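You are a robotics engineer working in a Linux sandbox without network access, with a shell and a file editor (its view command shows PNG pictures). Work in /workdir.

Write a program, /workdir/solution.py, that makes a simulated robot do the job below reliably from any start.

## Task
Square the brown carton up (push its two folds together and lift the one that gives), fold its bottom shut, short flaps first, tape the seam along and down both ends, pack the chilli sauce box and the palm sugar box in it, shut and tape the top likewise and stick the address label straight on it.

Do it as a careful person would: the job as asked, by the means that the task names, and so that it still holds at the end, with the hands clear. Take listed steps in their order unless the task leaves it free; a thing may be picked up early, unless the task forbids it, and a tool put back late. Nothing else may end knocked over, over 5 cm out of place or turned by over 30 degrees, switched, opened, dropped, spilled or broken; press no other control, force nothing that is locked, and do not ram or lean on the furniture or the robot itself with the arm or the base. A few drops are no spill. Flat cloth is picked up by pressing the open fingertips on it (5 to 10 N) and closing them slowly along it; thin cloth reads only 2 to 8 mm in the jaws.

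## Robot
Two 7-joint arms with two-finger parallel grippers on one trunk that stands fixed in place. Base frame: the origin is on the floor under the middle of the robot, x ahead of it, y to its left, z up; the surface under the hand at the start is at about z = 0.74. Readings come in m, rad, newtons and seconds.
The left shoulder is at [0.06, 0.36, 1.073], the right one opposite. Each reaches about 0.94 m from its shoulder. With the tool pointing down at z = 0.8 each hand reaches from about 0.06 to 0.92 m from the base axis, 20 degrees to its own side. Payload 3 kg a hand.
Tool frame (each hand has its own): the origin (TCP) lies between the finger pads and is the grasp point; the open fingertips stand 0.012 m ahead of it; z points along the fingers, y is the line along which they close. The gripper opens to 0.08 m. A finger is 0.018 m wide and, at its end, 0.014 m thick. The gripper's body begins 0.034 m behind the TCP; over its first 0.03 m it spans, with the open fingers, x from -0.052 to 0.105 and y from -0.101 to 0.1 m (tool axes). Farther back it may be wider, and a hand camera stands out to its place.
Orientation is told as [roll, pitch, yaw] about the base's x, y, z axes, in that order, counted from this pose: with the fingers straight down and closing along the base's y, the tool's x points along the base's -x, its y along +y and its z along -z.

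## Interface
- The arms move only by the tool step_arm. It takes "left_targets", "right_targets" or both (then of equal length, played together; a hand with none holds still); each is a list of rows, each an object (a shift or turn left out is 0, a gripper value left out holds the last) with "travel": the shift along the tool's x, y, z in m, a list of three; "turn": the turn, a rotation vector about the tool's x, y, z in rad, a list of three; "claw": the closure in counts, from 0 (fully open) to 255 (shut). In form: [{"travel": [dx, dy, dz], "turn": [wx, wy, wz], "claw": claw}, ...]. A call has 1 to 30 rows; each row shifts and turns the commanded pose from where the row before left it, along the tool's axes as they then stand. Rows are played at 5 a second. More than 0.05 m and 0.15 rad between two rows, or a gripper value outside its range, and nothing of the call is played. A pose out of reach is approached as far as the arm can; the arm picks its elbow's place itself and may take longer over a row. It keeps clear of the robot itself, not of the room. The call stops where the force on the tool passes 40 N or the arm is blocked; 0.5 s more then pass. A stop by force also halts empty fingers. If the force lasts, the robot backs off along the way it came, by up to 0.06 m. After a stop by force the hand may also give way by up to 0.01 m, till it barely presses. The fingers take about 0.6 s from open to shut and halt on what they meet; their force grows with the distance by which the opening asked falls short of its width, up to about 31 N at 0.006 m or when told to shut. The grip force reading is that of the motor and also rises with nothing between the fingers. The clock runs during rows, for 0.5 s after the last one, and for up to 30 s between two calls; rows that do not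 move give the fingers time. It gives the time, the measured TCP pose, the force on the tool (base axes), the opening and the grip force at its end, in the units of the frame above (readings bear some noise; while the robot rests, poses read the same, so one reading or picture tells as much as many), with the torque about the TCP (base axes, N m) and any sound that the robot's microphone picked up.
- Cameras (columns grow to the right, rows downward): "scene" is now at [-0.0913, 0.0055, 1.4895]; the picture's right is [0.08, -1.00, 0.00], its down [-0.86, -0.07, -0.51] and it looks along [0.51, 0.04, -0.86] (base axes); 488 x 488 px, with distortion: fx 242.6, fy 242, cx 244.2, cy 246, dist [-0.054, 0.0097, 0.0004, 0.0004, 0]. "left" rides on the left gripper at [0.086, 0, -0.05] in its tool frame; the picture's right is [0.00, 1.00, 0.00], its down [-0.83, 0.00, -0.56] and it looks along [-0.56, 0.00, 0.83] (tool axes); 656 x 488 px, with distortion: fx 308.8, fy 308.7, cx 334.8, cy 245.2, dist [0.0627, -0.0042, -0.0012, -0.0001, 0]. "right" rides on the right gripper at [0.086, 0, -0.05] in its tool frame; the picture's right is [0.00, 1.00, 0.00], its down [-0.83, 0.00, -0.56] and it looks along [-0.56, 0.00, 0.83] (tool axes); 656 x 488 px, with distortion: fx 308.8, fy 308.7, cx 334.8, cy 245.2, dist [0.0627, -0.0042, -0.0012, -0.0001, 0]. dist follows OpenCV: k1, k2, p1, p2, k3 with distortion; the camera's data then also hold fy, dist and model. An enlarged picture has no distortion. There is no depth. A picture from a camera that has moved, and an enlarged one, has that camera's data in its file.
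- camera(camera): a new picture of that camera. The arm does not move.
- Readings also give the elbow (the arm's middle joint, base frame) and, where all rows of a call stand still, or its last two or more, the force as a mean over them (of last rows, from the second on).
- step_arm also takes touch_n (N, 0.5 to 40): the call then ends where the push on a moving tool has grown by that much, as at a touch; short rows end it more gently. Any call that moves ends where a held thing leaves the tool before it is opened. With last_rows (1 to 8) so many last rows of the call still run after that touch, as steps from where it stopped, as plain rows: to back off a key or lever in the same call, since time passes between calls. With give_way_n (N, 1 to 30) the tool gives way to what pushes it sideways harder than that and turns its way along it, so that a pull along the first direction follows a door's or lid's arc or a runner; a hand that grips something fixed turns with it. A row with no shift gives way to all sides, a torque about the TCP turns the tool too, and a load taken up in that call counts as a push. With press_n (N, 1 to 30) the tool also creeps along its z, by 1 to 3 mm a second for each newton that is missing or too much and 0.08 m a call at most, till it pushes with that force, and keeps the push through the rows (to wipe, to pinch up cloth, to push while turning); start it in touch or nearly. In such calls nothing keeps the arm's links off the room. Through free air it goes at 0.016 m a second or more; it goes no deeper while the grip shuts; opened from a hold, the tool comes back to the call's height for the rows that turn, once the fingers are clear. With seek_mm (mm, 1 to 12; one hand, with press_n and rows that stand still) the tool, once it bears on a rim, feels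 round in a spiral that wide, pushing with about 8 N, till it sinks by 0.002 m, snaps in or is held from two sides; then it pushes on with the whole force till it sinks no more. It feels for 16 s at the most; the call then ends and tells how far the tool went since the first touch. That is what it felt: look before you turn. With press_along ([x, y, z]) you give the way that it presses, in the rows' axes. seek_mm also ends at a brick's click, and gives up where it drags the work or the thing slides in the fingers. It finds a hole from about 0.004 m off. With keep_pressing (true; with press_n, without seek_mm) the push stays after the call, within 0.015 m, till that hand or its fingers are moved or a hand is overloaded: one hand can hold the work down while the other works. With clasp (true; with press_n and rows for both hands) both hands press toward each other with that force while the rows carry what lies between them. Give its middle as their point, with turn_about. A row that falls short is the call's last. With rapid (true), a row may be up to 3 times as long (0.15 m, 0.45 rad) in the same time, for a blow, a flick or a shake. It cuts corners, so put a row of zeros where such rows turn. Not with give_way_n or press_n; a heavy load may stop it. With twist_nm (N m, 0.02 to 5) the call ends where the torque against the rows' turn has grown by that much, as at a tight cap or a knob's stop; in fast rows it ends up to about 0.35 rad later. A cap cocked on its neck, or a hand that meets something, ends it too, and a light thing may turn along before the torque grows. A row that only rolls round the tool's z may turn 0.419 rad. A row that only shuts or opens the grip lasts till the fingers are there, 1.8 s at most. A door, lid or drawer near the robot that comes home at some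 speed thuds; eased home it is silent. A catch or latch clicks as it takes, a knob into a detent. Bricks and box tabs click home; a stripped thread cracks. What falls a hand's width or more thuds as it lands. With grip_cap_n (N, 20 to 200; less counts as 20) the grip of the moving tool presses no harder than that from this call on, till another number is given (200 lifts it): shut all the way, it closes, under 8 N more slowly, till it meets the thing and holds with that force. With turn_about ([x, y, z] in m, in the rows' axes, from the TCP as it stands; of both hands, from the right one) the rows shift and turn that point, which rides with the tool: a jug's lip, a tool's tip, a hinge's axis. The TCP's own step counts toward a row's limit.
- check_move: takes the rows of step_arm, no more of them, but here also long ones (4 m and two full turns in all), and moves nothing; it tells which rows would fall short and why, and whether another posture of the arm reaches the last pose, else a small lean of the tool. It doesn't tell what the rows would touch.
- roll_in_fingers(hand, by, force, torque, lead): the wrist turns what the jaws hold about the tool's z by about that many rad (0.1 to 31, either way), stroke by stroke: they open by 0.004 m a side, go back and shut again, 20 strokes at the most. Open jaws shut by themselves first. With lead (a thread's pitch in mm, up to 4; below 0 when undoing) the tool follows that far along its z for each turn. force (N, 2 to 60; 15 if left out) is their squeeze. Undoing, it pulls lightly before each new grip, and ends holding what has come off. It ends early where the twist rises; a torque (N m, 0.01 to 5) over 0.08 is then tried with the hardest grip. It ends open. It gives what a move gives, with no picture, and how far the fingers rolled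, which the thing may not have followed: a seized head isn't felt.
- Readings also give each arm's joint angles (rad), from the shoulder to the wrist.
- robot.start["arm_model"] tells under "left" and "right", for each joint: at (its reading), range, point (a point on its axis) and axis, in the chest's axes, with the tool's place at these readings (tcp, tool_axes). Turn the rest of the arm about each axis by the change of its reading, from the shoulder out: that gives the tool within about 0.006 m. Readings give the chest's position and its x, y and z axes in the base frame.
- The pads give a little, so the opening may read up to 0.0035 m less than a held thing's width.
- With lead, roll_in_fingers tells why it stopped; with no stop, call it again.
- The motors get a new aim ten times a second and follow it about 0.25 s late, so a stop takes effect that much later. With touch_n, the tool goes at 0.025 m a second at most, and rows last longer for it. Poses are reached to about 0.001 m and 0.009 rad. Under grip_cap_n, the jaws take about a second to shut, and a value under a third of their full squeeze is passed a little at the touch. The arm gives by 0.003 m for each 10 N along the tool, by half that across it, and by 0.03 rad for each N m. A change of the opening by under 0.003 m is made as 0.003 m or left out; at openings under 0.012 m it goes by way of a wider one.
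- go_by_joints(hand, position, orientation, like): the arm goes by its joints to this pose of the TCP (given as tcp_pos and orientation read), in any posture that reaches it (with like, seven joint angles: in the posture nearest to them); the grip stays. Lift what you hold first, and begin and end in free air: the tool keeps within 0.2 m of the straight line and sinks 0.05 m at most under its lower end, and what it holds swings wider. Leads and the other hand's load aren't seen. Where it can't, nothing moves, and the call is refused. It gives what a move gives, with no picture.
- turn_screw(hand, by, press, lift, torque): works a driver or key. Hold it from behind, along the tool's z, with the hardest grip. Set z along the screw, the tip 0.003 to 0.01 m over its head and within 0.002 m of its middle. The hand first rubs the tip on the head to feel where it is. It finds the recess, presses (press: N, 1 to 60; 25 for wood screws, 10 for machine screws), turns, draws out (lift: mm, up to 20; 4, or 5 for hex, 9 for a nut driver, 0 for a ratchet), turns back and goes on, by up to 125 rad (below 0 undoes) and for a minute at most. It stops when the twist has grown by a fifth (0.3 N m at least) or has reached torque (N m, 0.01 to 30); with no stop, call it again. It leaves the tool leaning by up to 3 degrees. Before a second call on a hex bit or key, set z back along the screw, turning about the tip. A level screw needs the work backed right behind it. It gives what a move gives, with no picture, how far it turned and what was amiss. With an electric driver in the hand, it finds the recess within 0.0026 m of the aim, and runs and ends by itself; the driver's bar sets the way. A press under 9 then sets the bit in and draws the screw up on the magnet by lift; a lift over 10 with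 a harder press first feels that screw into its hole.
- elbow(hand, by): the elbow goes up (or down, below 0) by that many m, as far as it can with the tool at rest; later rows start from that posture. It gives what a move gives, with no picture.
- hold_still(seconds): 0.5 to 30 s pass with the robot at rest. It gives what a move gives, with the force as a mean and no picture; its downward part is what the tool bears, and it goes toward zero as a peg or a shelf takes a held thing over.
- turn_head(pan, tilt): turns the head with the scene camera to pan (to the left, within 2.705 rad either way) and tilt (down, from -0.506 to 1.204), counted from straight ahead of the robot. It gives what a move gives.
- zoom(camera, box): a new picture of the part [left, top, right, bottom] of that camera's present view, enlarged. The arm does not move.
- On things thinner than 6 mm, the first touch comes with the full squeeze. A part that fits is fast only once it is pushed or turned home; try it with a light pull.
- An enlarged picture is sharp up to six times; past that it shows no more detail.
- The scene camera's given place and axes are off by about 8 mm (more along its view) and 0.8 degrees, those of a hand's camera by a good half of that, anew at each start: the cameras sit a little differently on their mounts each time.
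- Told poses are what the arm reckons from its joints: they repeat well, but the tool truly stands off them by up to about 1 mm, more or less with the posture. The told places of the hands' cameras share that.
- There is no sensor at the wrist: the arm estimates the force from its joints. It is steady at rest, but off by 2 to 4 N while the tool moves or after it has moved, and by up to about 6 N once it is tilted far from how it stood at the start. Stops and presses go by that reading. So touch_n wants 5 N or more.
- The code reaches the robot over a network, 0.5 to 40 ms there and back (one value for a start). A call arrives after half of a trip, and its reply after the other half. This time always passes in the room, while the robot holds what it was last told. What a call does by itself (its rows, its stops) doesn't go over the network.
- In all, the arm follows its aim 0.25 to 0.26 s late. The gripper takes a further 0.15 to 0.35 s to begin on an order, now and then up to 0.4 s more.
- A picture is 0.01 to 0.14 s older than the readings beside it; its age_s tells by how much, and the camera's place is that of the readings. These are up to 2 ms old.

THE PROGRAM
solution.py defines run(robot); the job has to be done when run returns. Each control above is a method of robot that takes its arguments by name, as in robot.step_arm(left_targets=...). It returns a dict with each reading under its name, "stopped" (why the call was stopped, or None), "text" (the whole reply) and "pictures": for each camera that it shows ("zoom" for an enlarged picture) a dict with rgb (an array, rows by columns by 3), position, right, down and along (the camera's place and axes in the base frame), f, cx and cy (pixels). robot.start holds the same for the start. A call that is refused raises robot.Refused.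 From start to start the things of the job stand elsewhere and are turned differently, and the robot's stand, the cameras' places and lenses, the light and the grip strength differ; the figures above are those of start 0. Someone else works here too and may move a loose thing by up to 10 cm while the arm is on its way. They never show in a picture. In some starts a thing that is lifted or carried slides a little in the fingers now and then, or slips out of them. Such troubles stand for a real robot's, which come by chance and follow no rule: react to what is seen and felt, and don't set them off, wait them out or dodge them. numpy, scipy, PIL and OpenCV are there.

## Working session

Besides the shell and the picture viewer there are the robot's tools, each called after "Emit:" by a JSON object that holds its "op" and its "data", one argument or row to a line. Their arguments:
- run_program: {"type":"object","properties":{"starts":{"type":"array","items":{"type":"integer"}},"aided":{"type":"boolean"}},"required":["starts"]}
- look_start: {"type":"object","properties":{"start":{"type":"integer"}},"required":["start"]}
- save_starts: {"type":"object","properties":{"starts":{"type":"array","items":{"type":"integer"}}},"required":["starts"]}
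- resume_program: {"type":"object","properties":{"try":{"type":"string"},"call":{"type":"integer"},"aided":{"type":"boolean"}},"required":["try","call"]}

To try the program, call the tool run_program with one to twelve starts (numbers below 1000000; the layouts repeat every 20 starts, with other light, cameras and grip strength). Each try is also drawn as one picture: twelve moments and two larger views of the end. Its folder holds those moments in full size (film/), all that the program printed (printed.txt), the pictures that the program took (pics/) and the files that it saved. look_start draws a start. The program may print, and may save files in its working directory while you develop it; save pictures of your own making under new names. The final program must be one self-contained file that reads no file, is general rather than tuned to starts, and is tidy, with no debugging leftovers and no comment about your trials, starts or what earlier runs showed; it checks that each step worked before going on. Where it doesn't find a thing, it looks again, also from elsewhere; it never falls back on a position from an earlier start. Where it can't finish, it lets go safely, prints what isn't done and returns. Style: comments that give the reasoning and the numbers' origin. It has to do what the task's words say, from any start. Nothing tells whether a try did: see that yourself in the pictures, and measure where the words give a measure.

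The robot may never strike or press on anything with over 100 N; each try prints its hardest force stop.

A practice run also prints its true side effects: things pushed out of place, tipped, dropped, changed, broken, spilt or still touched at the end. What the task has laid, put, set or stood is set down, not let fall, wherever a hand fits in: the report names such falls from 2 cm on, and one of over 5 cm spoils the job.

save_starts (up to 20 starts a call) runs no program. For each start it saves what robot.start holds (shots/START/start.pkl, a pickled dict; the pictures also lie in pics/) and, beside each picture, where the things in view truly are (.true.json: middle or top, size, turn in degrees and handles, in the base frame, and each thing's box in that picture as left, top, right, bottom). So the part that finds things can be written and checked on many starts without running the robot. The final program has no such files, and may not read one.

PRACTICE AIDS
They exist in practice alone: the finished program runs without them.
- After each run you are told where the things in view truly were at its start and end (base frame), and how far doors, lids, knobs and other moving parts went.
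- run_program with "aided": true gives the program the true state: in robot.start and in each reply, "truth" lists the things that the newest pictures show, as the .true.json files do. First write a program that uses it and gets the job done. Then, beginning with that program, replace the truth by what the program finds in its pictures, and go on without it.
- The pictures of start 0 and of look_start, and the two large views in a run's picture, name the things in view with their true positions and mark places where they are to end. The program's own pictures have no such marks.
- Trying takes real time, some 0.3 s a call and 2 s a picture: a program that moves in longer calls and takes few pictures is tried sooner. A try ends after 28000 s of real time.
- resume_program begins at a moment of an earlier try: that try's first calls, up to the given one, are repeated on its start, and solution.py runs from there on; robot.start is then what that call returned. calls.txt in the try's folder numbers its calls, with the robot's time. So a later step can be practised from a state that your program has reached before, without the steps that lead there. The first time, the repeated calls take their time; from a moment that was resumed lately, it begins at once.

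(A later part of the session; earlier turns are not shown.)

```bash
cd /workdir; ls; ls runs | tail -5; cat dev/base.py
```

```text
dev
pics
runs
shots
solution.py
start0
022_start1
023_start1
024_start1
025_start1
026_start1
import numpy as np, cv2
from scipy.spatial.transform import Rotation as Rot
R0=np.diag([-1.,1.,-1.])
X,Y,Z=np.eye(3)
rad=np.radians
def rpy2R(o): return Rot.from_euler('xyz',o).as_matrix()@R0
def R2rpy(R): return Rot.from_matrix(R@R0.T).as_euler('xyz')
def rot(axis,deg): return Rot.from_rotvec(np.array(axis,float)/np.linalg.norm(axis)*rad(deg)).as_matrix()
def unit(v): return np.array(v,float)/np.linalg.norm(v)
def tool(z,x):
    z=unit(z); x=unit(np.array(x,float)-z*(z@x)); return np.c_[x,np.cross(z,x),z]
def down(yaw): return rot(Z,yaw)@R0
class B:
    def __init__(s,robot):
        s.r=robot; s.last=robot.start; s.cmd={}
        for h in('left','right'): s.sync(h)
    def meas(s,h): return (np.array(s.last[h+'_tcp_pos']),rpy2R(s.last[h+'_orientation']))
    def sync(s,h): s.cmd[h]=s.meas(h)
    def force(s,h): return np.array(s.last[h+'_contact_force'])
    def move(s,left=None,right=None,v=0.04,w=0.14,**k):
        """left/right: list of (p,R[,claw]) of equal length"""
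        ways={h:(x if isinstance(x,list) else [x]) for h,x in(('left',left),('right',right)) if x is not None}
        rows={h:[] for h in ways}; poses={h:[] for h in ways}; cur={h:s.cmd[h] for h in ways}
        for i in range(len(next(iter(ways.values())))):
            n=1;seg={}
            for h in ways:
                p,R=ways[h][i][:2]; p=cur[h][0] if p is None else np.array(p,float); R=cur[h][1] if R is None else R
                d=p-cur[h][0]; rv=Rot.from_matrix(cur[h][1].T@R).as_rotvec(); seg[h]=(d,rv,p,R)
                n=max(n,int(np.ceil(max(np.linalg.norm(d)/v,np.linalg.norm(rv)/w)-1e-6)))
            for h,(d,rv,p,R) in seg.items():
                for j in range(n):
                    Ri=cur[h][1]@Rot.from_rotvec(rv*j/n).as_matrix()
                    row={'travel':(Ri.T@d/n).tolist(),'turn':(rv/n).tolist()}
                    if len(ways[h][i])>2 and j==0: row['claw']=int(ways[h][i][2])
                    rows[h].append(row); poses[h].append((cur[h][0]+d*(j+1)/n,Ri@Rot.from_rotvec(rv/n).as_matrix()))
                cur[h]=(p,R)
        N=len(next(iter(rows.values())))
        for i in range(0,N,30):
            s.last=s.r.step_arm(**{h+'_targets':rows[h][i:i+30] for h in ways},**k)
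            for h in ways:
                s.cmd[h]=poses[h][min(i+30,N)-1]
                e=s.meas(h)[0]-s.cmd[h][0]; a=Rot.from_matrix(s.meas(h)[1].T@s.cmd[h][1]).magnitude()
                f=np.linalg.norm(s.force(h))
                if 'press_n' in k or 'give_way_n' in k: s.sync(h)
                elif np.linalg.norm(e)>0.004+0.0006*f or a>0.04+0.004*f:
                    print('OFF',h,np.round(e,4),round(a,3),s.last['text'].split('head pan')[1].split('\n',1)[1:])
                    s.sync(h)
            if s.last['stopped']:
                print('STOP',s.last['stopped'])
                for h in ways: s.sync(h)
                return False
        return True
    def go(s,h,p=None,R=None,claw=None,**k):
        return s.move(**{h:(p,R) if claw is None else (p,R,claw)},**k)
    def by(s,h,d,**k): return s.go(h,s.cmd[h][0]+d,**k)
    def grip(s,h,claw,**k):
        s.last=s.r.step_arm(**{h+'_targets':[{'claw':int(claw)}]},**k); return s.last[h+'_width']
    def show(s,tag='',hands=('left','right')):
        print(tag,'t%.0f'%s.last['t'],*[f"{h[0]}: {np.round(s.last[h+'_tcp_pos'],3)} F{s.last[h+'_contact_force']} w{s.last[h+'_width']}" for h in hands])
    def snap(s,P=None,half=70,cam='scene',name=None):
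        if P is None: r=s.r.camera(camera=cam); pic=r['pictures'][cam]
        else:
            if cam=='scene' and getattr(s,'sc',None) is not None: base=s.sc
            else:
                base=s.r.camera(camera=cam)['pictures'][cam]
                if cam=='scene': s.sc=base
            u,v=project(base,P)[0]; H,W=base['rgb'].shape[:2]
            u=np.clip(u,half,W-half); v=np.clip(v,half,H-half)
            r=s.r.zoom(camera=cam,box=[int(u-half),int(v-half),int(u+half),int(v+half)]); pic=r['pictures']['zoom']
        s.truth={t['name']:t for t in r.get('truth',[])}
        return pic
    def angles(s):
        return ' '.join('%s=%.0f'%(''.join(w[:2] for w in n.split()[2:]),t['now']) for n,t in sorted(s.truth.items()) if 'now' in t and 'carton' in n)
CAM_P=np.array([0.086,0,-0.05]); CAM_A=np.array([-0.56,0,0.83])/np.hypot(.56,.83); CAM_D=np.array([-0.83,0,-0.56])/np.hypot(.56,.83)
def look_pose(target,direction,dist,right):
    a=np.array(direction,float);a/=np.linalg.norm(a)
    r=np.array(right,float); r-=a*(r@a); r/=np.linalg.norm(r)
    d=np.cross(a,r)
    R=np.c_[r,d,a]@np.c_[[0,1,0],CAM_D,CAM_A].T
    return np.array(target)-a*dist-R@CAM_P,R
def project(pic,P):
    d=np.atleast_2d(P)-pic['position']
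    x,y,z=d@pic['right'],d@pic['down'],d@pic['along']
    x=x/z;y=y/z
    k=pic['dist'] if 'dist' in pic else [0]*5
    r2=x*x+y*y; f=1+k[0]*r2+k[1]*r2*r2+k[4]*r2**3
    xd=x*f+2*k[2]*x*y+k[3]*(r2+2*x*x); yd=y*f+k[2]*(r2+2*y*y)+2*k[3]*x*y
    return np.c_[pic['f']*xd+pic['cx'],pic.get('fy',pic['f'])*yd+pic['cy']]
```

```bash
cd /workdir; cat dev/e1.py; cat dev/e2.py; cat dev/e3.py; cat /tmp/m.py
```

```text
C=np.array([0.568,-0.043,0.74]); yaw0=8   # start 1
W=np.array([0.57,-0.10,0.74])
H0=C-0.1185*rot(Z,yaw0)[:,1]; H1=W+0.0835*Y
CORNER=np.array([-0.009,0,0.012])
def leaning(s,y,g): return tool(-(np.cos(rad(g))*Z+np.sin(rad(g))*s*y),s*np.cos(rad(g))*y-np.sin(rad(g))*Z)
def poses(psi,phi,over,gl,gr,k,deep=0):
    y=rot(Z,yaw0*(1-k))[:,1]
    H=H0+k*(H1-H0)+0.002*Z
    L=H+0.237*(np.cos(rad(phi))*y+np.sin(rad(phi))*Z); R=H+0.167*(-np.cos(rad(psi))*y+np.sin(rad(psi))*Z)
    d=unit(L-R); out=[]
    for P,s,g in((L,1,gl),(R,-1,gr)):
        Rt=leaning(s,y,g); K=P+s*d*(0.002-over/2)
        if s>0: K=K-deep*unit(L-H)
        else: K=K-0.004*Z*min(1,psi/10)
        out.append((K-Rt@CORNER,Rt))
    return out
def peek(b,tag='',P=None):
    b.snap(W+0.1*Z if P is None else P,70); T=b.truth
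    print(tag,b.angles(),*[(n.split()[-2],T[n]['centre']) for n in('brown carton','brown carton back wall') if n in T],T.get('brown carton',{}).get('yaw'))
def square(b):
    b.r.turn_head(pan=-0.2,tilt=0.8)
    l,r=poses(2,0,-0.016,-10,-3,0)
    up=lambda q,h:(np.r_[q[0][:2],h],q[1],60)
    b.move(up(l,0.95),up(r,0.95))
    b.move(up(l,0.775),up(r,0.775))
    b.move(up(l,0.754),up(r,0.753),v=0.005)
    l,r=poses(2,0,0.014,-10,-3,0)
    b.move(up(l,0.754),up(r,0.753),v=0.003); b.show()
    for a in [(0,5,.014,-10,-3,0,0),(0,15,.012,-5,0,0,.002),(0,30,.008,5,0,0.0,.003),(10,40,.002,20,5,0.3,.004),(20,50,-.001,35,15,0.65,.005),(35,60,-.003,50,30,1,.006),(52,70,-.003,60,45,1,.006),(68,77,-.003,65,55,1,.006),(50,70,-.004,65,45,1,.008),(30,68,-.006,65,30,1,.008),(15,75,-.008,70,28,1,.008),(6,84,-.008,80,30,1,.01)]:
        l,r=poses(*a); r[0][2]=max(r[0][2],0.753)
        if not b.move(l,r,v=0.01): break
        b.show(a[:2])
        if a[1]>55: peek(b)
    g=0.085+0.012+0.002
    def at(s,z,lean):
        R=leaning(s,Y,lean); return (W+s*0.087*Y+(z-0.74)*Z-R@CORNER,R)
    pr=W+0.15*Z-g*Y; pl=W+0.15*Z+g*Y
    b.move(right=[at(-1,0.80,45),at(-1,0.86,60),at(-1,0.92,90),(pr,tool(Y,-X),0)],v=0.015); b.show(); peek(b,'right in')
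    b.move([at(1,0.96,90),(pl,tool(-Y,-X),0)],v=0.01); peek(b,'left in')
    b.move((pl-0.006*Y,None),(pr+0.006*Y,None),v=0.003); b.show('clasp'); peek(b)
def flap_way(hinge,inw,R,angs,r=0.06,side=1,ys=(-.014,.014)):
    """side=1: finger on the outer face; -1: on the inner face; R may be a function of the angle"""
    out=[]
    for a in angs:
        rr=r
        if isinstance(a,tuple): a,rr=a
        Ra=R(a) if callable(R) else R
        corners=np.array([[x,y,0.012] for x in(-.009,.009) for y in ys])@Ra.T
        d=np.cos(rad(a))*Z+np.sin(rad(a))*inw; n=side*(np.sin(rad(a))*Z-np.cos(rad(a))*inw)
        w=np.exp(-(corners@n-(corners@n).min())/0.001); k=(corners*w[:,None]).sum(0)/w.sum()
        out.append((hinge+rr*d+0.002*n-k,Ra))
    return out
def pk(b,tag='',P=None):
    b.snap(np.array([0.55,-0.1,0.92]) if P is None else P,60); T=b.truth
    s=' '.join('%s=%.0f'%(''.join(w[:2] for w in n.split()[2:4]),t['now']) for n,t in sorted(T.items()) if 'now' in t and 'carton' in n and (abs(t['now'])>2.5) and 'back wall' not in n and 'right wall' not in n)
    print(tag,s,T.get('brown carton',{}).get('centre'),T.get('brown carton',{}).get('yaw'))
def leaning(s,y,g): return tool(-(np.cos(rad(g))*Z+np.sin(rad(g))*s*y),s*np.cos(rad(g))*y-np.sin(rad(g))*Z)
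def edge_way(hinge,inw,R,angs,L=0.086,press=0.002,pt=(0,0,0.012)):
    return [(hinge+L*(np.cos(rad(a))*Z+np.sin(rad(a))*inw)+(-press+0.002*np.sin(rad(a)))*Z-R@pt,R) for a in angs]
def spread(b,c,to=-80):
    Rl,Rr=leaning(1,Y,15),leaning(-1,Y,15)
    A=[10,0,-20,-40,-60,to]
    wl=flap_way(c+0.087*Y,-Y,Rl,A,side=-1); wr=flap_way(c-0.087*Y,Y,Rr,A,side=-1)
    b.move((c+0.2*Y+0.15*Z,Rl,255),(c-0.2*Y+0.15*Z,Rr,255))
    b.move([(wl[0][0]+0.06*Z,Rl),wl[0]],[(wr[0][0]+0.06*Z,Rr),wr[0]]); b.move(wl,wr,v=0.01)
    b.move([wl[-2],wl[-3],(wl[-3][0]+0.1*Z,None)],[wr[-2],wr[-3],(wr[-3][0]+0.1*Z,None)],v=0.02)
def shorts(b,c):
    b.go('right',c-0.3*Y+0.12*Z,leaning(-1,Y,60),0)
    R=down(-90)
    for s in(-1,1):
        hinge=c+s*0.122*X-0.004*Z
        w=edge_way(hinge,-s*X,R,[0,10,20,30,45,60,75,90,104,90,75,60,50])
        b.move([(w[0][0]+0.04*Z,R),(w[0][0]+0.01*Z,R)]); b.move(w[0],v=0.003); b.show('edge',['left'])
        b.move(w[1:],v=0.008); b.by('left',0.07*Z,v=0.02); pk(b,'pre')
    R=rot(Y,-23)@down(-90)
    p=c+0.032*X+0.025*Y-0.002*Z; p[2]-=(R@[0,0.02,0.012])[2]
    b.move([(p+0.11*Z,R,128),(p+0.06*Z,R)])
    b.move((p+0.03*Z,R),v=0.006); pk(b,'half')
    b.move((p,R),v=0.006); b.show('flat',['left']); pk(b,90)

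def face_way(hinge,inw,steps,xs=(-.009,.009),ys=(-.014,.014)):
    out=[]
    for a,r,R in steps:
        corners=np.array([[x,y,0.012] for x in xs for y in ys])@R.T
        d=np.cos(rad(a))*Z+np.sin(rad(a))*inw; n=np.sin(rad(a))*Z-np.cos(rad(a))*inw
        out.append((hinge+(r-corners.mean(0)@d)*d+(0.002-(corners@n).min())*n,R))
    return out
def longs(b,c):
    L=lambda g:leaning(-1,Y,g)
    h=c-0.087*Y+0.04*X
    w=face_way(h,Y,[(-50,.072,L(60)),(-30,.072,L(60)),(0,.066,L(60)),(20,.059,L(60)),(45,.052,L(60))])
    b.move(right=(w[0][0]-0.04*Y,w[0][1]))
    b.move(right=w,v=0.008); b.show(45); pk(b)
    b.by('left',0.12*Z+0.02*Y,v=0.02); pk(b,'left up')
    b.go('left',c-0.075*X+0.14*Z+0.15*Y,rot(Y,-10)@down(0),64)
    w=face_way(h,Y,[(60,.05,L(55)),(75,.048,L(50)),(90,.047,L(45))])
    b.move(right=w,v=0.008); b.show(90); pk(b)
    R=rot(Y,-10)@down(0); h=c+0.087*Y-0.075*X
    K=[h+0.088*(np.cos(rad(a))*Z-np.sin(rad(a))*Y)+0.002*Y-0.008*Z for a in(-50,-38,-20,0)]
    K+=[h+r*(np.cos(rad(a))*Z-np.sin(rad(a))*Y)+0.002*(np.cos(rad(a))*Y+np.sin(rad(a))*Z) for a,r in((20,.072),(45,.064),(70,.059),(90,.057))]
    w=[(k-R@[0,0.03,0.012]+0.0015*Z,R) for k in K]
    b.move([(w[0][0]+0.05*Z,R),w[0]],v=0.02)
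    b.move(w[1:4],v=0.008); b.show(0); pk(b)
    b.move(w[4:],v=0.008); b.show(90); pk(b)
    b.by('right',0.08*Z-0.08*Y,v=0.02); b.show(); pk(b,'right off')
G=np.array([0.695,-0.485,0.769]); GY=22
GRIP=np.array([-0.042,-0.017,0]); ROLLER=np.array([0.1415,-0.0495,0])
def gun_R(beta): return rot(Y,-beta)@tool(Y,Z)
def in_tool(p): d=p-GRIP; return np.array([-d[0],d[1],-d[2]])
def gun_pose(P,beta): R=gun_R(beta); return (P-R@in_tool(ROLLER),R)
def gk(b,tag='',P=None,half=70):
    p,R=b.meas('right')
    b.snap(p+R@in_tool(np.array([0.05,0,0])) if P is None else P,half); T=b.truth
    g=T.get('red tape gun'); s=''
    if g: 
        s='gun centre in tool %s (nominal %s)'%(np.round(R.T@(g['centre']-p),3),np.round(in_tool(np.zeros(3)),3))
        if 'handles' in g: s+=' handle %s'%np.round(R.T@(g['handles'][0]-p),3)
    print(tag,s,'F',b.last['right_contact_force'],'T',b.last['right_ft_torque'],'w',b.last['right_width'],b.last['right_finger_force'],[n for n in T if 'tape' in n and n!='red tape gun'])
def take_gun(b):
    p=G+rot(Z,GY)@GRIP; R=down(GY)
    b.go('right',np.r_[p[:2],1.0],R,64)
    b.go('right',p+0.05*Z); b.go('right',p,v=0.015)
    b.grip('right',255); b.r.hold_still(seconds=0.5); gk(b,'gripped')
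    b.by('right',0.04*Z,v=0.005); gk(b,'lifted')
    b.last=b.r.hold_still(seconds=3); gk(b,'held')
    b.by('right',0.2*Z,v=0.02); gk(b,'high')
def run(robot):
    b=B(robot)
    robot.turn_head(pan=-0.35,tilt=0.75)
    take_gun(b)
    c=np.array([0.531,-0.0955,0.931])
    b.go('right',*gun_pose(c+0.18*X-0.2*Y+0.0*Z,0),w=0.08); gk(b,'upright')
    b.go('right',*gun_pose(c+0.18*X-0.2*Y+0.0*Z,60),w=0.08); gk(b,'60')
    b.go('right',*gun_pose(c+0.18*X-0.2*Y+0.0*Z,0),w=0.08); gk(b,'upright')
```

```bash
cd /workdir; cat runs/019_start1/solution.py | sed -n '/def run/,$p'; tail -8 runs/026_start1/calls.txt; ls runs/026_start1 runs/026_start1/pics | head -60; cat dev/vis.py dev/mont.py dev/kin.py
```

```text
def run(robot):
    b=B(robot)
    square(b)
    g=0.097
    c=W+0.15*Z
    def hands(c,a,gap): 
        Q=rot(Y,a); return (c+gap*Y,Q@tool(-Y,-X)),(c-gap*Y,Q@tool(Y,-X))
    b.move(*hands(c+0.07*Z,0,g-0.004),v=0.015); b.show('up')
    b.move(*hands(c+0.07*Z,90,g-0.004),v=0.015,w=0.1); b.show('turned'); peek(b,P=c)
    b.move(*hands(W+0.142*Z,90,g-0.004),v=0.015); b.show('near'); peek(b,P=c)
    b.move(*hands(W+0.136*Z,90,g-0.004),v=0.002); b.show('down')
    b.move(*hands(W+0.136*Z,90,g+0.03),v=0.005); b.show('off'); peek(b,P=c)
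94 131.9 s step_arm
95 131.9 s zoom
96 138.6 s step_arm
97 138.6 s zoom
98 141.9 s step_arm
99 141.9 s zoom
100 145.4 s step_arm
101 145.4 s zoom
runs/026_start1:
calls.txt
film
film.png
pics
printed.txt
solution.py

runs/026_start1/pics:
104_zoom.json
104_zoom.png
112_scene.json
112_scene.png
113_zoom.json
113_zoom.png
115_zoom.json
115_zoom.png
117_zoom.json
117_zoom.png
120_zoom.json
120_zoom.png
122_zoom.json
122_zoom.png
125_zoom.json
125_zoom.png
127_zoom.json
127_zoom.png
import numpy as np, cv2, json, sys
from PIL import Image
sys.path.insert(0,'/workdir/dev')
from base import project
def load(f):
    p=json.load(open(f.replace('.png','.json')))
    p={k:(np.array(v,float) if isinstance(v,list) else v) for k,v in p.items()}
    p['rgb']=np.array(Image.open(f).convert('RGB')); return p
def rect(pic,O,U,V,ur,vr,res=0.0005,grid=0.01):
    """image: columns = u, rows = -v"""
    us=np.arange(ur[0],ur[1],res); vs=np.arange(vr[1],vr[0],-res)
    uu,vv=np.meshgrid(us,vs)
    P=np.array(O)+uu.reshape(-1,1)*np.array(U)+vv.reshape(-1,1)*np.array(V)
    px=project(pic,P).astype(np.float32).reshape(*uu.shape,2)
    im=cv2.remap(pic['rgb'],px[...,0],px[...,1],cv2.INTER_CUBIC)
    if grid:
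        ov=im.copy()
        for g in np.arange(np.ceil(ur[0]/grid)*grid,ur[1],grid):
            c=int(round((g-ur[0])/res)); cv2.line(ov,(c,0),(c,im.shape[0]),(0,255,255),1)
        for g in np.arange(np.ceil(vr[0]/grid)*grid,vr[1],grid):
            c=int(round((vr[1]-g)/res)); cv2.line(ov,(0,c),(im.shape[1],c),(0,255,255),1)
        im=cv2.addWeighted(im,.75,ov,.25,0)
        for g in np.arange(np.ceil(ur[0]/grid)*grid,ur[1],grid):
            c=int(round((g-ur[0])/res)); cv2.putText(im,'%d'%round(g*1000),(c-10,12),0,.35,(255,255,0))
        for g in np.arange(np.ceil(vr[0]/grid)*grid,vr[1],grid):
            c=int(round((vr[1]-g)/res)); cv2.putText(im,'%d'%round(g*1000),(0,c+4),0,.35,(255,255,0))
    return im
def ray(pic,uv):
    K=np.array([[pic['f'],0,pic['cx']],[0,pic.get('fy',pic['f']),pic['cy']],[0,0,1]])
    x,y=cv2.undistortPoints(np.array([[uv]],float),K,np.array(pic['dist'] if 'dist' in pic else [0.]*5))[0,0]
    d=pic['right']*x+pic['down']*y+pic['along']; return d/np.linalg.norm(d)
def onz(pic,uv,z):
    d=ray(pic,uv); return pic['position']+d*(z-pic['position'][2])/d[2]
def tri(*obs):
    A=np.zeros((3,3));b=np.zeros(3)
    for pic,uv in obs:
        d=ray(pic,uv);M=np.eye(3)-np.outer(d,d);A+=M;b+=M@pic['position']
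    return np.linalg.solve(A,b)
def save(ims,out='/tmp/m.png',axis=0):
    if axis==0:
        w=max(i.shape[1] for i in ims); ims=[np.pad(i,((0,4),(0,w-i.shape[1]),(0,0))) for i in ims]
    else:
        h=max(i.shape[0] for i in ims); ims=[np.pad(i,((0,h-i.shape[0]),(0,4),(0,0))) for i in ims]
    Image.fromarray(np.concatenate(ims,axis)).save(out)
import sys
from PIL import Image, ImageDraw
def mont(files,out='/tmp/m.png',cols=3,w=520):
    ims=[Image.open(f).convert('RGB') for f in files]
    ims=[i.resize((w,int(i.height*w/i.width)),Image.LANCZOS) for i in ims]
    h=max(i.height for i in ims); rows=(len(ims)+cols-1)//cols
    W=Image.new('RGB',(w*min(cols,len(ims)),h*rows))
    for k,i in enumerate(ims):
        ImageDraw.Draw(i).text((3,3),files[k].split('/')[-1],fill=(255,0,255))
        W.paste(i,((k%cols)*w,(k//cols)*h))
    W.save(out)
if __name__=='__main__':
    mont(sys.argv[3:],cols=int(sys.argv[1]),w=int(sys.argv[2]))
import numpy as np, pickle, sys
sys.path.insert(0,'/workdir/dev')
from base import *
class Arm:
    def __init__(s,m,chest=np.array([0,0,1.073])):
        s.q0=np.array(m['at']); s.lim=np.array(m['range']); s.pt=np.array(m['point'])+chest
        s.ax=np.array([unit(a) for a in m['axis']]); s.tcp=np.array(m['tcp'])+chest; s.R=np.array(m['tool_axes']).T
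        u,_,v=np.linalg.svd(s.R); s.R=u@v
    def fk(s,q):
        R=np.eye(3);t=np.zeros(3);P=[];A=[]
        Rs=Rot.from_rotvec(s.ax*(q-s.q0)[:,None]).as_matrix()
        for i in range(7):
            P.append(R@s.pt[i]+t);A.append(R@s.ax[i])
            t=t+R@(s.pt[i]-Rs[i]@s.pt[i]);R=R@Rs[i]
        return R@s.tcp+t,R@s.R,np.array(P),np.array(A)
    def ik(s,p,R,q,it=30,null=0.1):
        q=q.copy(); mid=s.lim.mean(1); half=(s.lim[:,1]-s.lim[:,0])/2
        for k in range(it):
            p0,Ra,P,A=s.fk(q)
            e=np.r_[p-p0,0.3*Rot.from_matrix(R@Ra.T).as_rotvec()]
            J=np.r_[np.cross(A,p0-P).T,0.3*A.T]
            Ji=J.T@np.linalg.inv(J@J.T+1e-4*np.eye(6))
            u=(q-mid)/half
            g=-null*u**5/half*(k<it-6)*3
            dq=Ji@e+(np.eye(7)-Ji@J)@g
            q=np.clip(q+dq*min(1,0.3/max(1e-9,np.abs(dq).max())),s.lim[:,0],s.lim[:,1])
            if k>8 and np.linalg.norm(e)<1e-4 and np.abs(dq).max()<2e-3: break
        p0,Ra,P,A=s.fk(q)
        return q,np.linalg.norm(p-p0)+0.3*Rot.from_matrix(R@Ra.T).magnitude()
    def margin(s,q): return np.minimum(q-s.lim[:,0],s.lim[:,1]-q)
    def path(s,way,q=None,verbose=False):
        q=s.q0.copy() if q is None else q; p0,Ra,_,_=s.fk(q); worst=0; mm=np.ones(7)*9; out=[]
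        for p,R in [w[:2] for w in way]:
            rv=Rot.from_matrix(Ra.T@R).as_rotvec(); n=int(max(np.linalg.norm(p-p0)/0.06,np.linalg.norm(rv)/0.25))+1; w=0
            for j in range(1,n+1):
                q,e=s.ik(p0+(p-p0)*j/n,Ra@Rot.from_rotvec(rv*j/n).as_matrix(),q); w=max(w,e); mm=np.minimum(mm,s.margin(q))
            p0,Ra=p,R; out.append((w,q.copy())); worst=max(worst,w)
            if verbose: print('  p',np.round(p,3),'err %.3f'%w,'q',np.round(q,2),'elbow',np.round(s.fk(q)[2][3],2))
        return worst,mm,out
D=pickle.load(open('/workdir/shots/4/start.pkl','rb'))
ARM={h:Arm(D['arm_model'][h]) for h in('left','right')}
```

View /workdir/runs/026_start1/film.png

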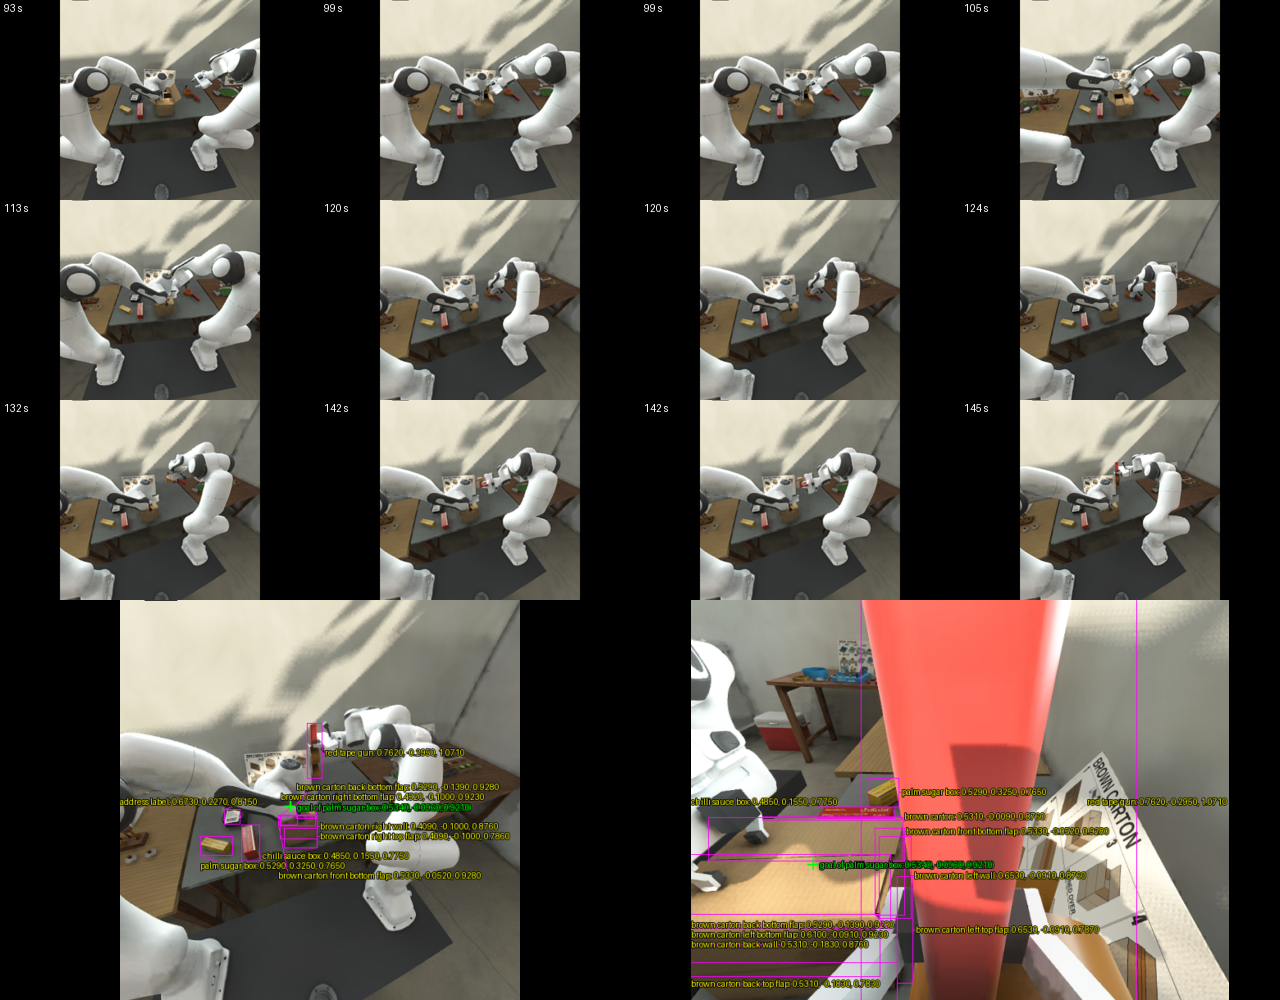

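```bash
cd /workdir; ls runs/*/pics | head -150 | tr '\n' ' '; ls pics | tr '\n' ' '; rm -f /tmp/m.png; python dev/mont.py 3 480 runs/026_start1/pics/11[357]_zoom.png runs/026_start1/pics/12[257]_zoom.png
```

```text
runs/002_start4/pics: 000_left.json 000_left.png 000_right.json 000_right.png 000_scene.json 000_scene.png 005_scene.json 005_scene.png 006_zoom.json 006_zoom.png 007_zoom.json 007_zoom.png 008_zoom.json 008_zoom.png 010_right.json 010_right.png 013_left.json 013_left.png  runs/003_start4/pics: 000_left.json 000_left.png 000_right.json 000_right.png 000_scene.json 000_scene.png 005_zoom.json 005_zoom.png 006_zoom.json 006_zoom.png 007_zoom.json 007_zoom.png 011_right.json 011_right.png 016_right.json 016_right.png  runs/004_start4/pics: 000_left.json 000_left.png 000_right.json 000_right.png 000_scene.json 000_scene.png 005_zoom.json 005_zoom.png 006_zoom.json 006_zoom.png 007_zoom.json 007_zoom.png 011_right.json 011_right.png 017_right.json 017_right.png 018_zoom.json 018_zoom.png 023_right.json 023_right.png 024_zoom.json 024_zoom.png 029_right.json 029_right.png 030_zoom.json 030_zoom.png 034_right.json 034_right.png 040_left.json 040_left.png 041_zoom.json 041_zoom.png 046_left.json 046_left.png 047_zoom.json 047_zoom.png  runs/005_start4/pics: 000_left.json 000_left.png 000_right.json 000_right.png 000_scene.json 000_scene.png 007_right.json 007_right.png 008_zoom.json 008_zoom.png 009_right.json 009_right.png 010_zoom.json 010_zoom.png 014_right.json 014_right.png 015_zoom.json 015_zoom.png 018_right.json 018_right.png 019_zoom.json 019_zoom.png 020_right.json 020_right.png 021_zoom.json 021_zoom.png 025_right.json 025_right.png 026_zoom.json 026_zoom.png  runs/006_start3/pics: 000_left.json 000_left.png 000_right.json 000_right.png 000_scene.json 000_scene.png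 003_scene.json 003_scene.png 004_zoom.json 004_zoom.png 017_zoom.json 017_zoom.png 020_zoom.json 020_zoom.png 023_zoom.json 023_zoom.png 025_zoom.json 025_zoom.png 028_zoom.json 028_zoom.png 030_zoom.json 030_zoom.png  runs/007_start17/pics: 000_left.json 000_left.png 000_right.json 000_right.png 000_scene.json 000_scene.png 010_scene.json 010_scene.png 011_zoom.json 011_zoom.png 016_zoom.json 016_zoom.png 020_zoom.json 020_zoom.png 022_zoom.json 022_zoom.png  
```

View /tmp/m.png

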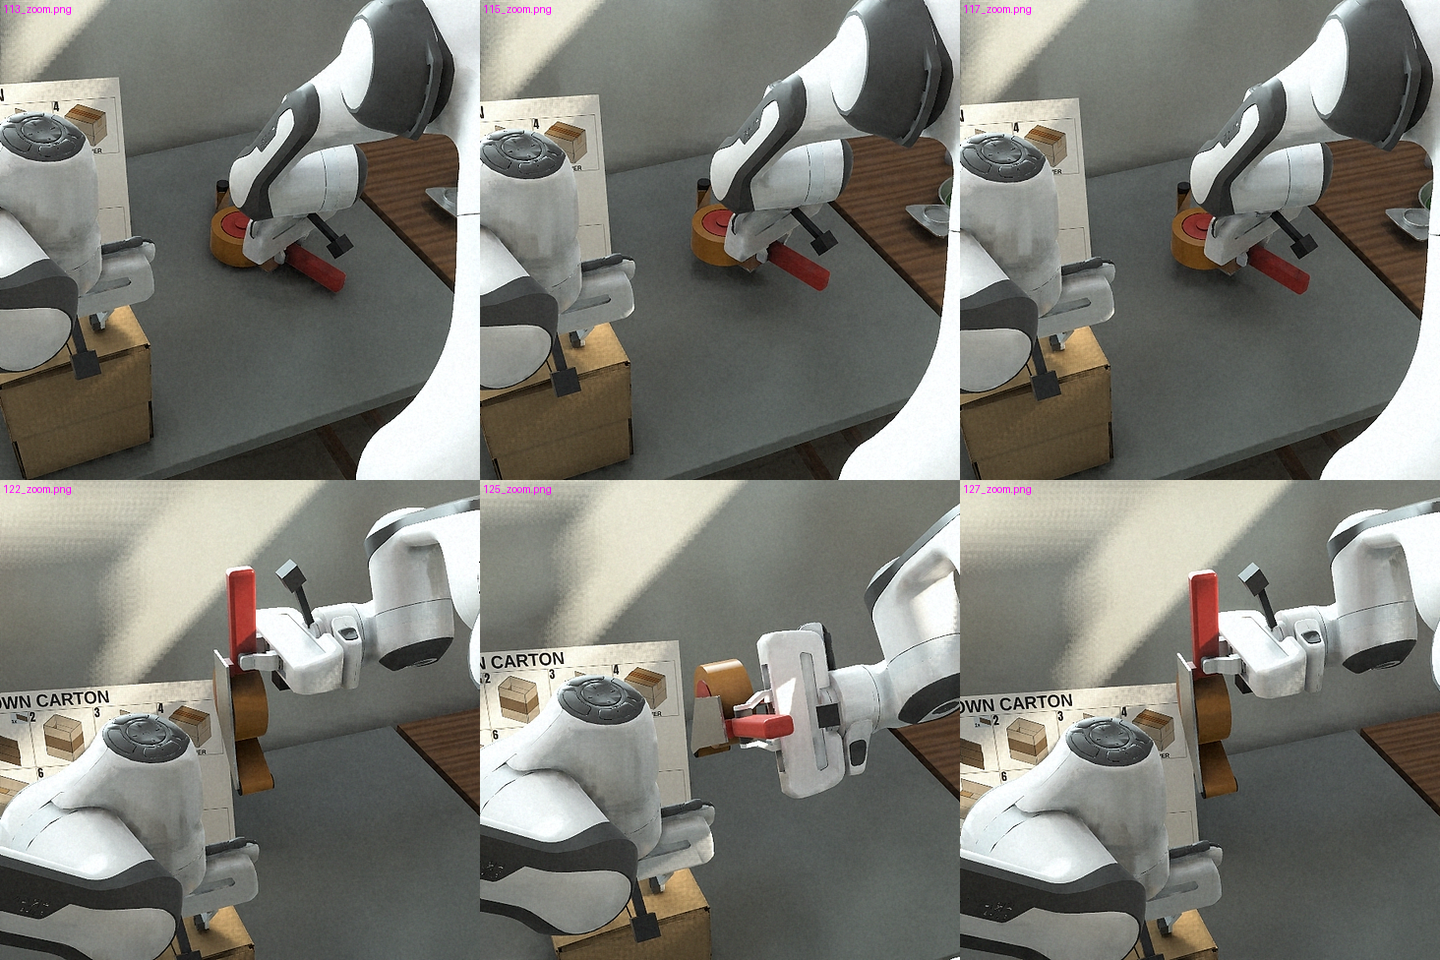

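```bash
cd /workdir; rm -f /tmp/m.png; python dev/mont.py 3 520 runs/004_start4/pics/{018,024,030}_zoom.png runs/005_start4/pics/{008,015,019,021,026}_zoom.png runs/003_start4/pics/007_zoom.png
```

```text
(no output)
```

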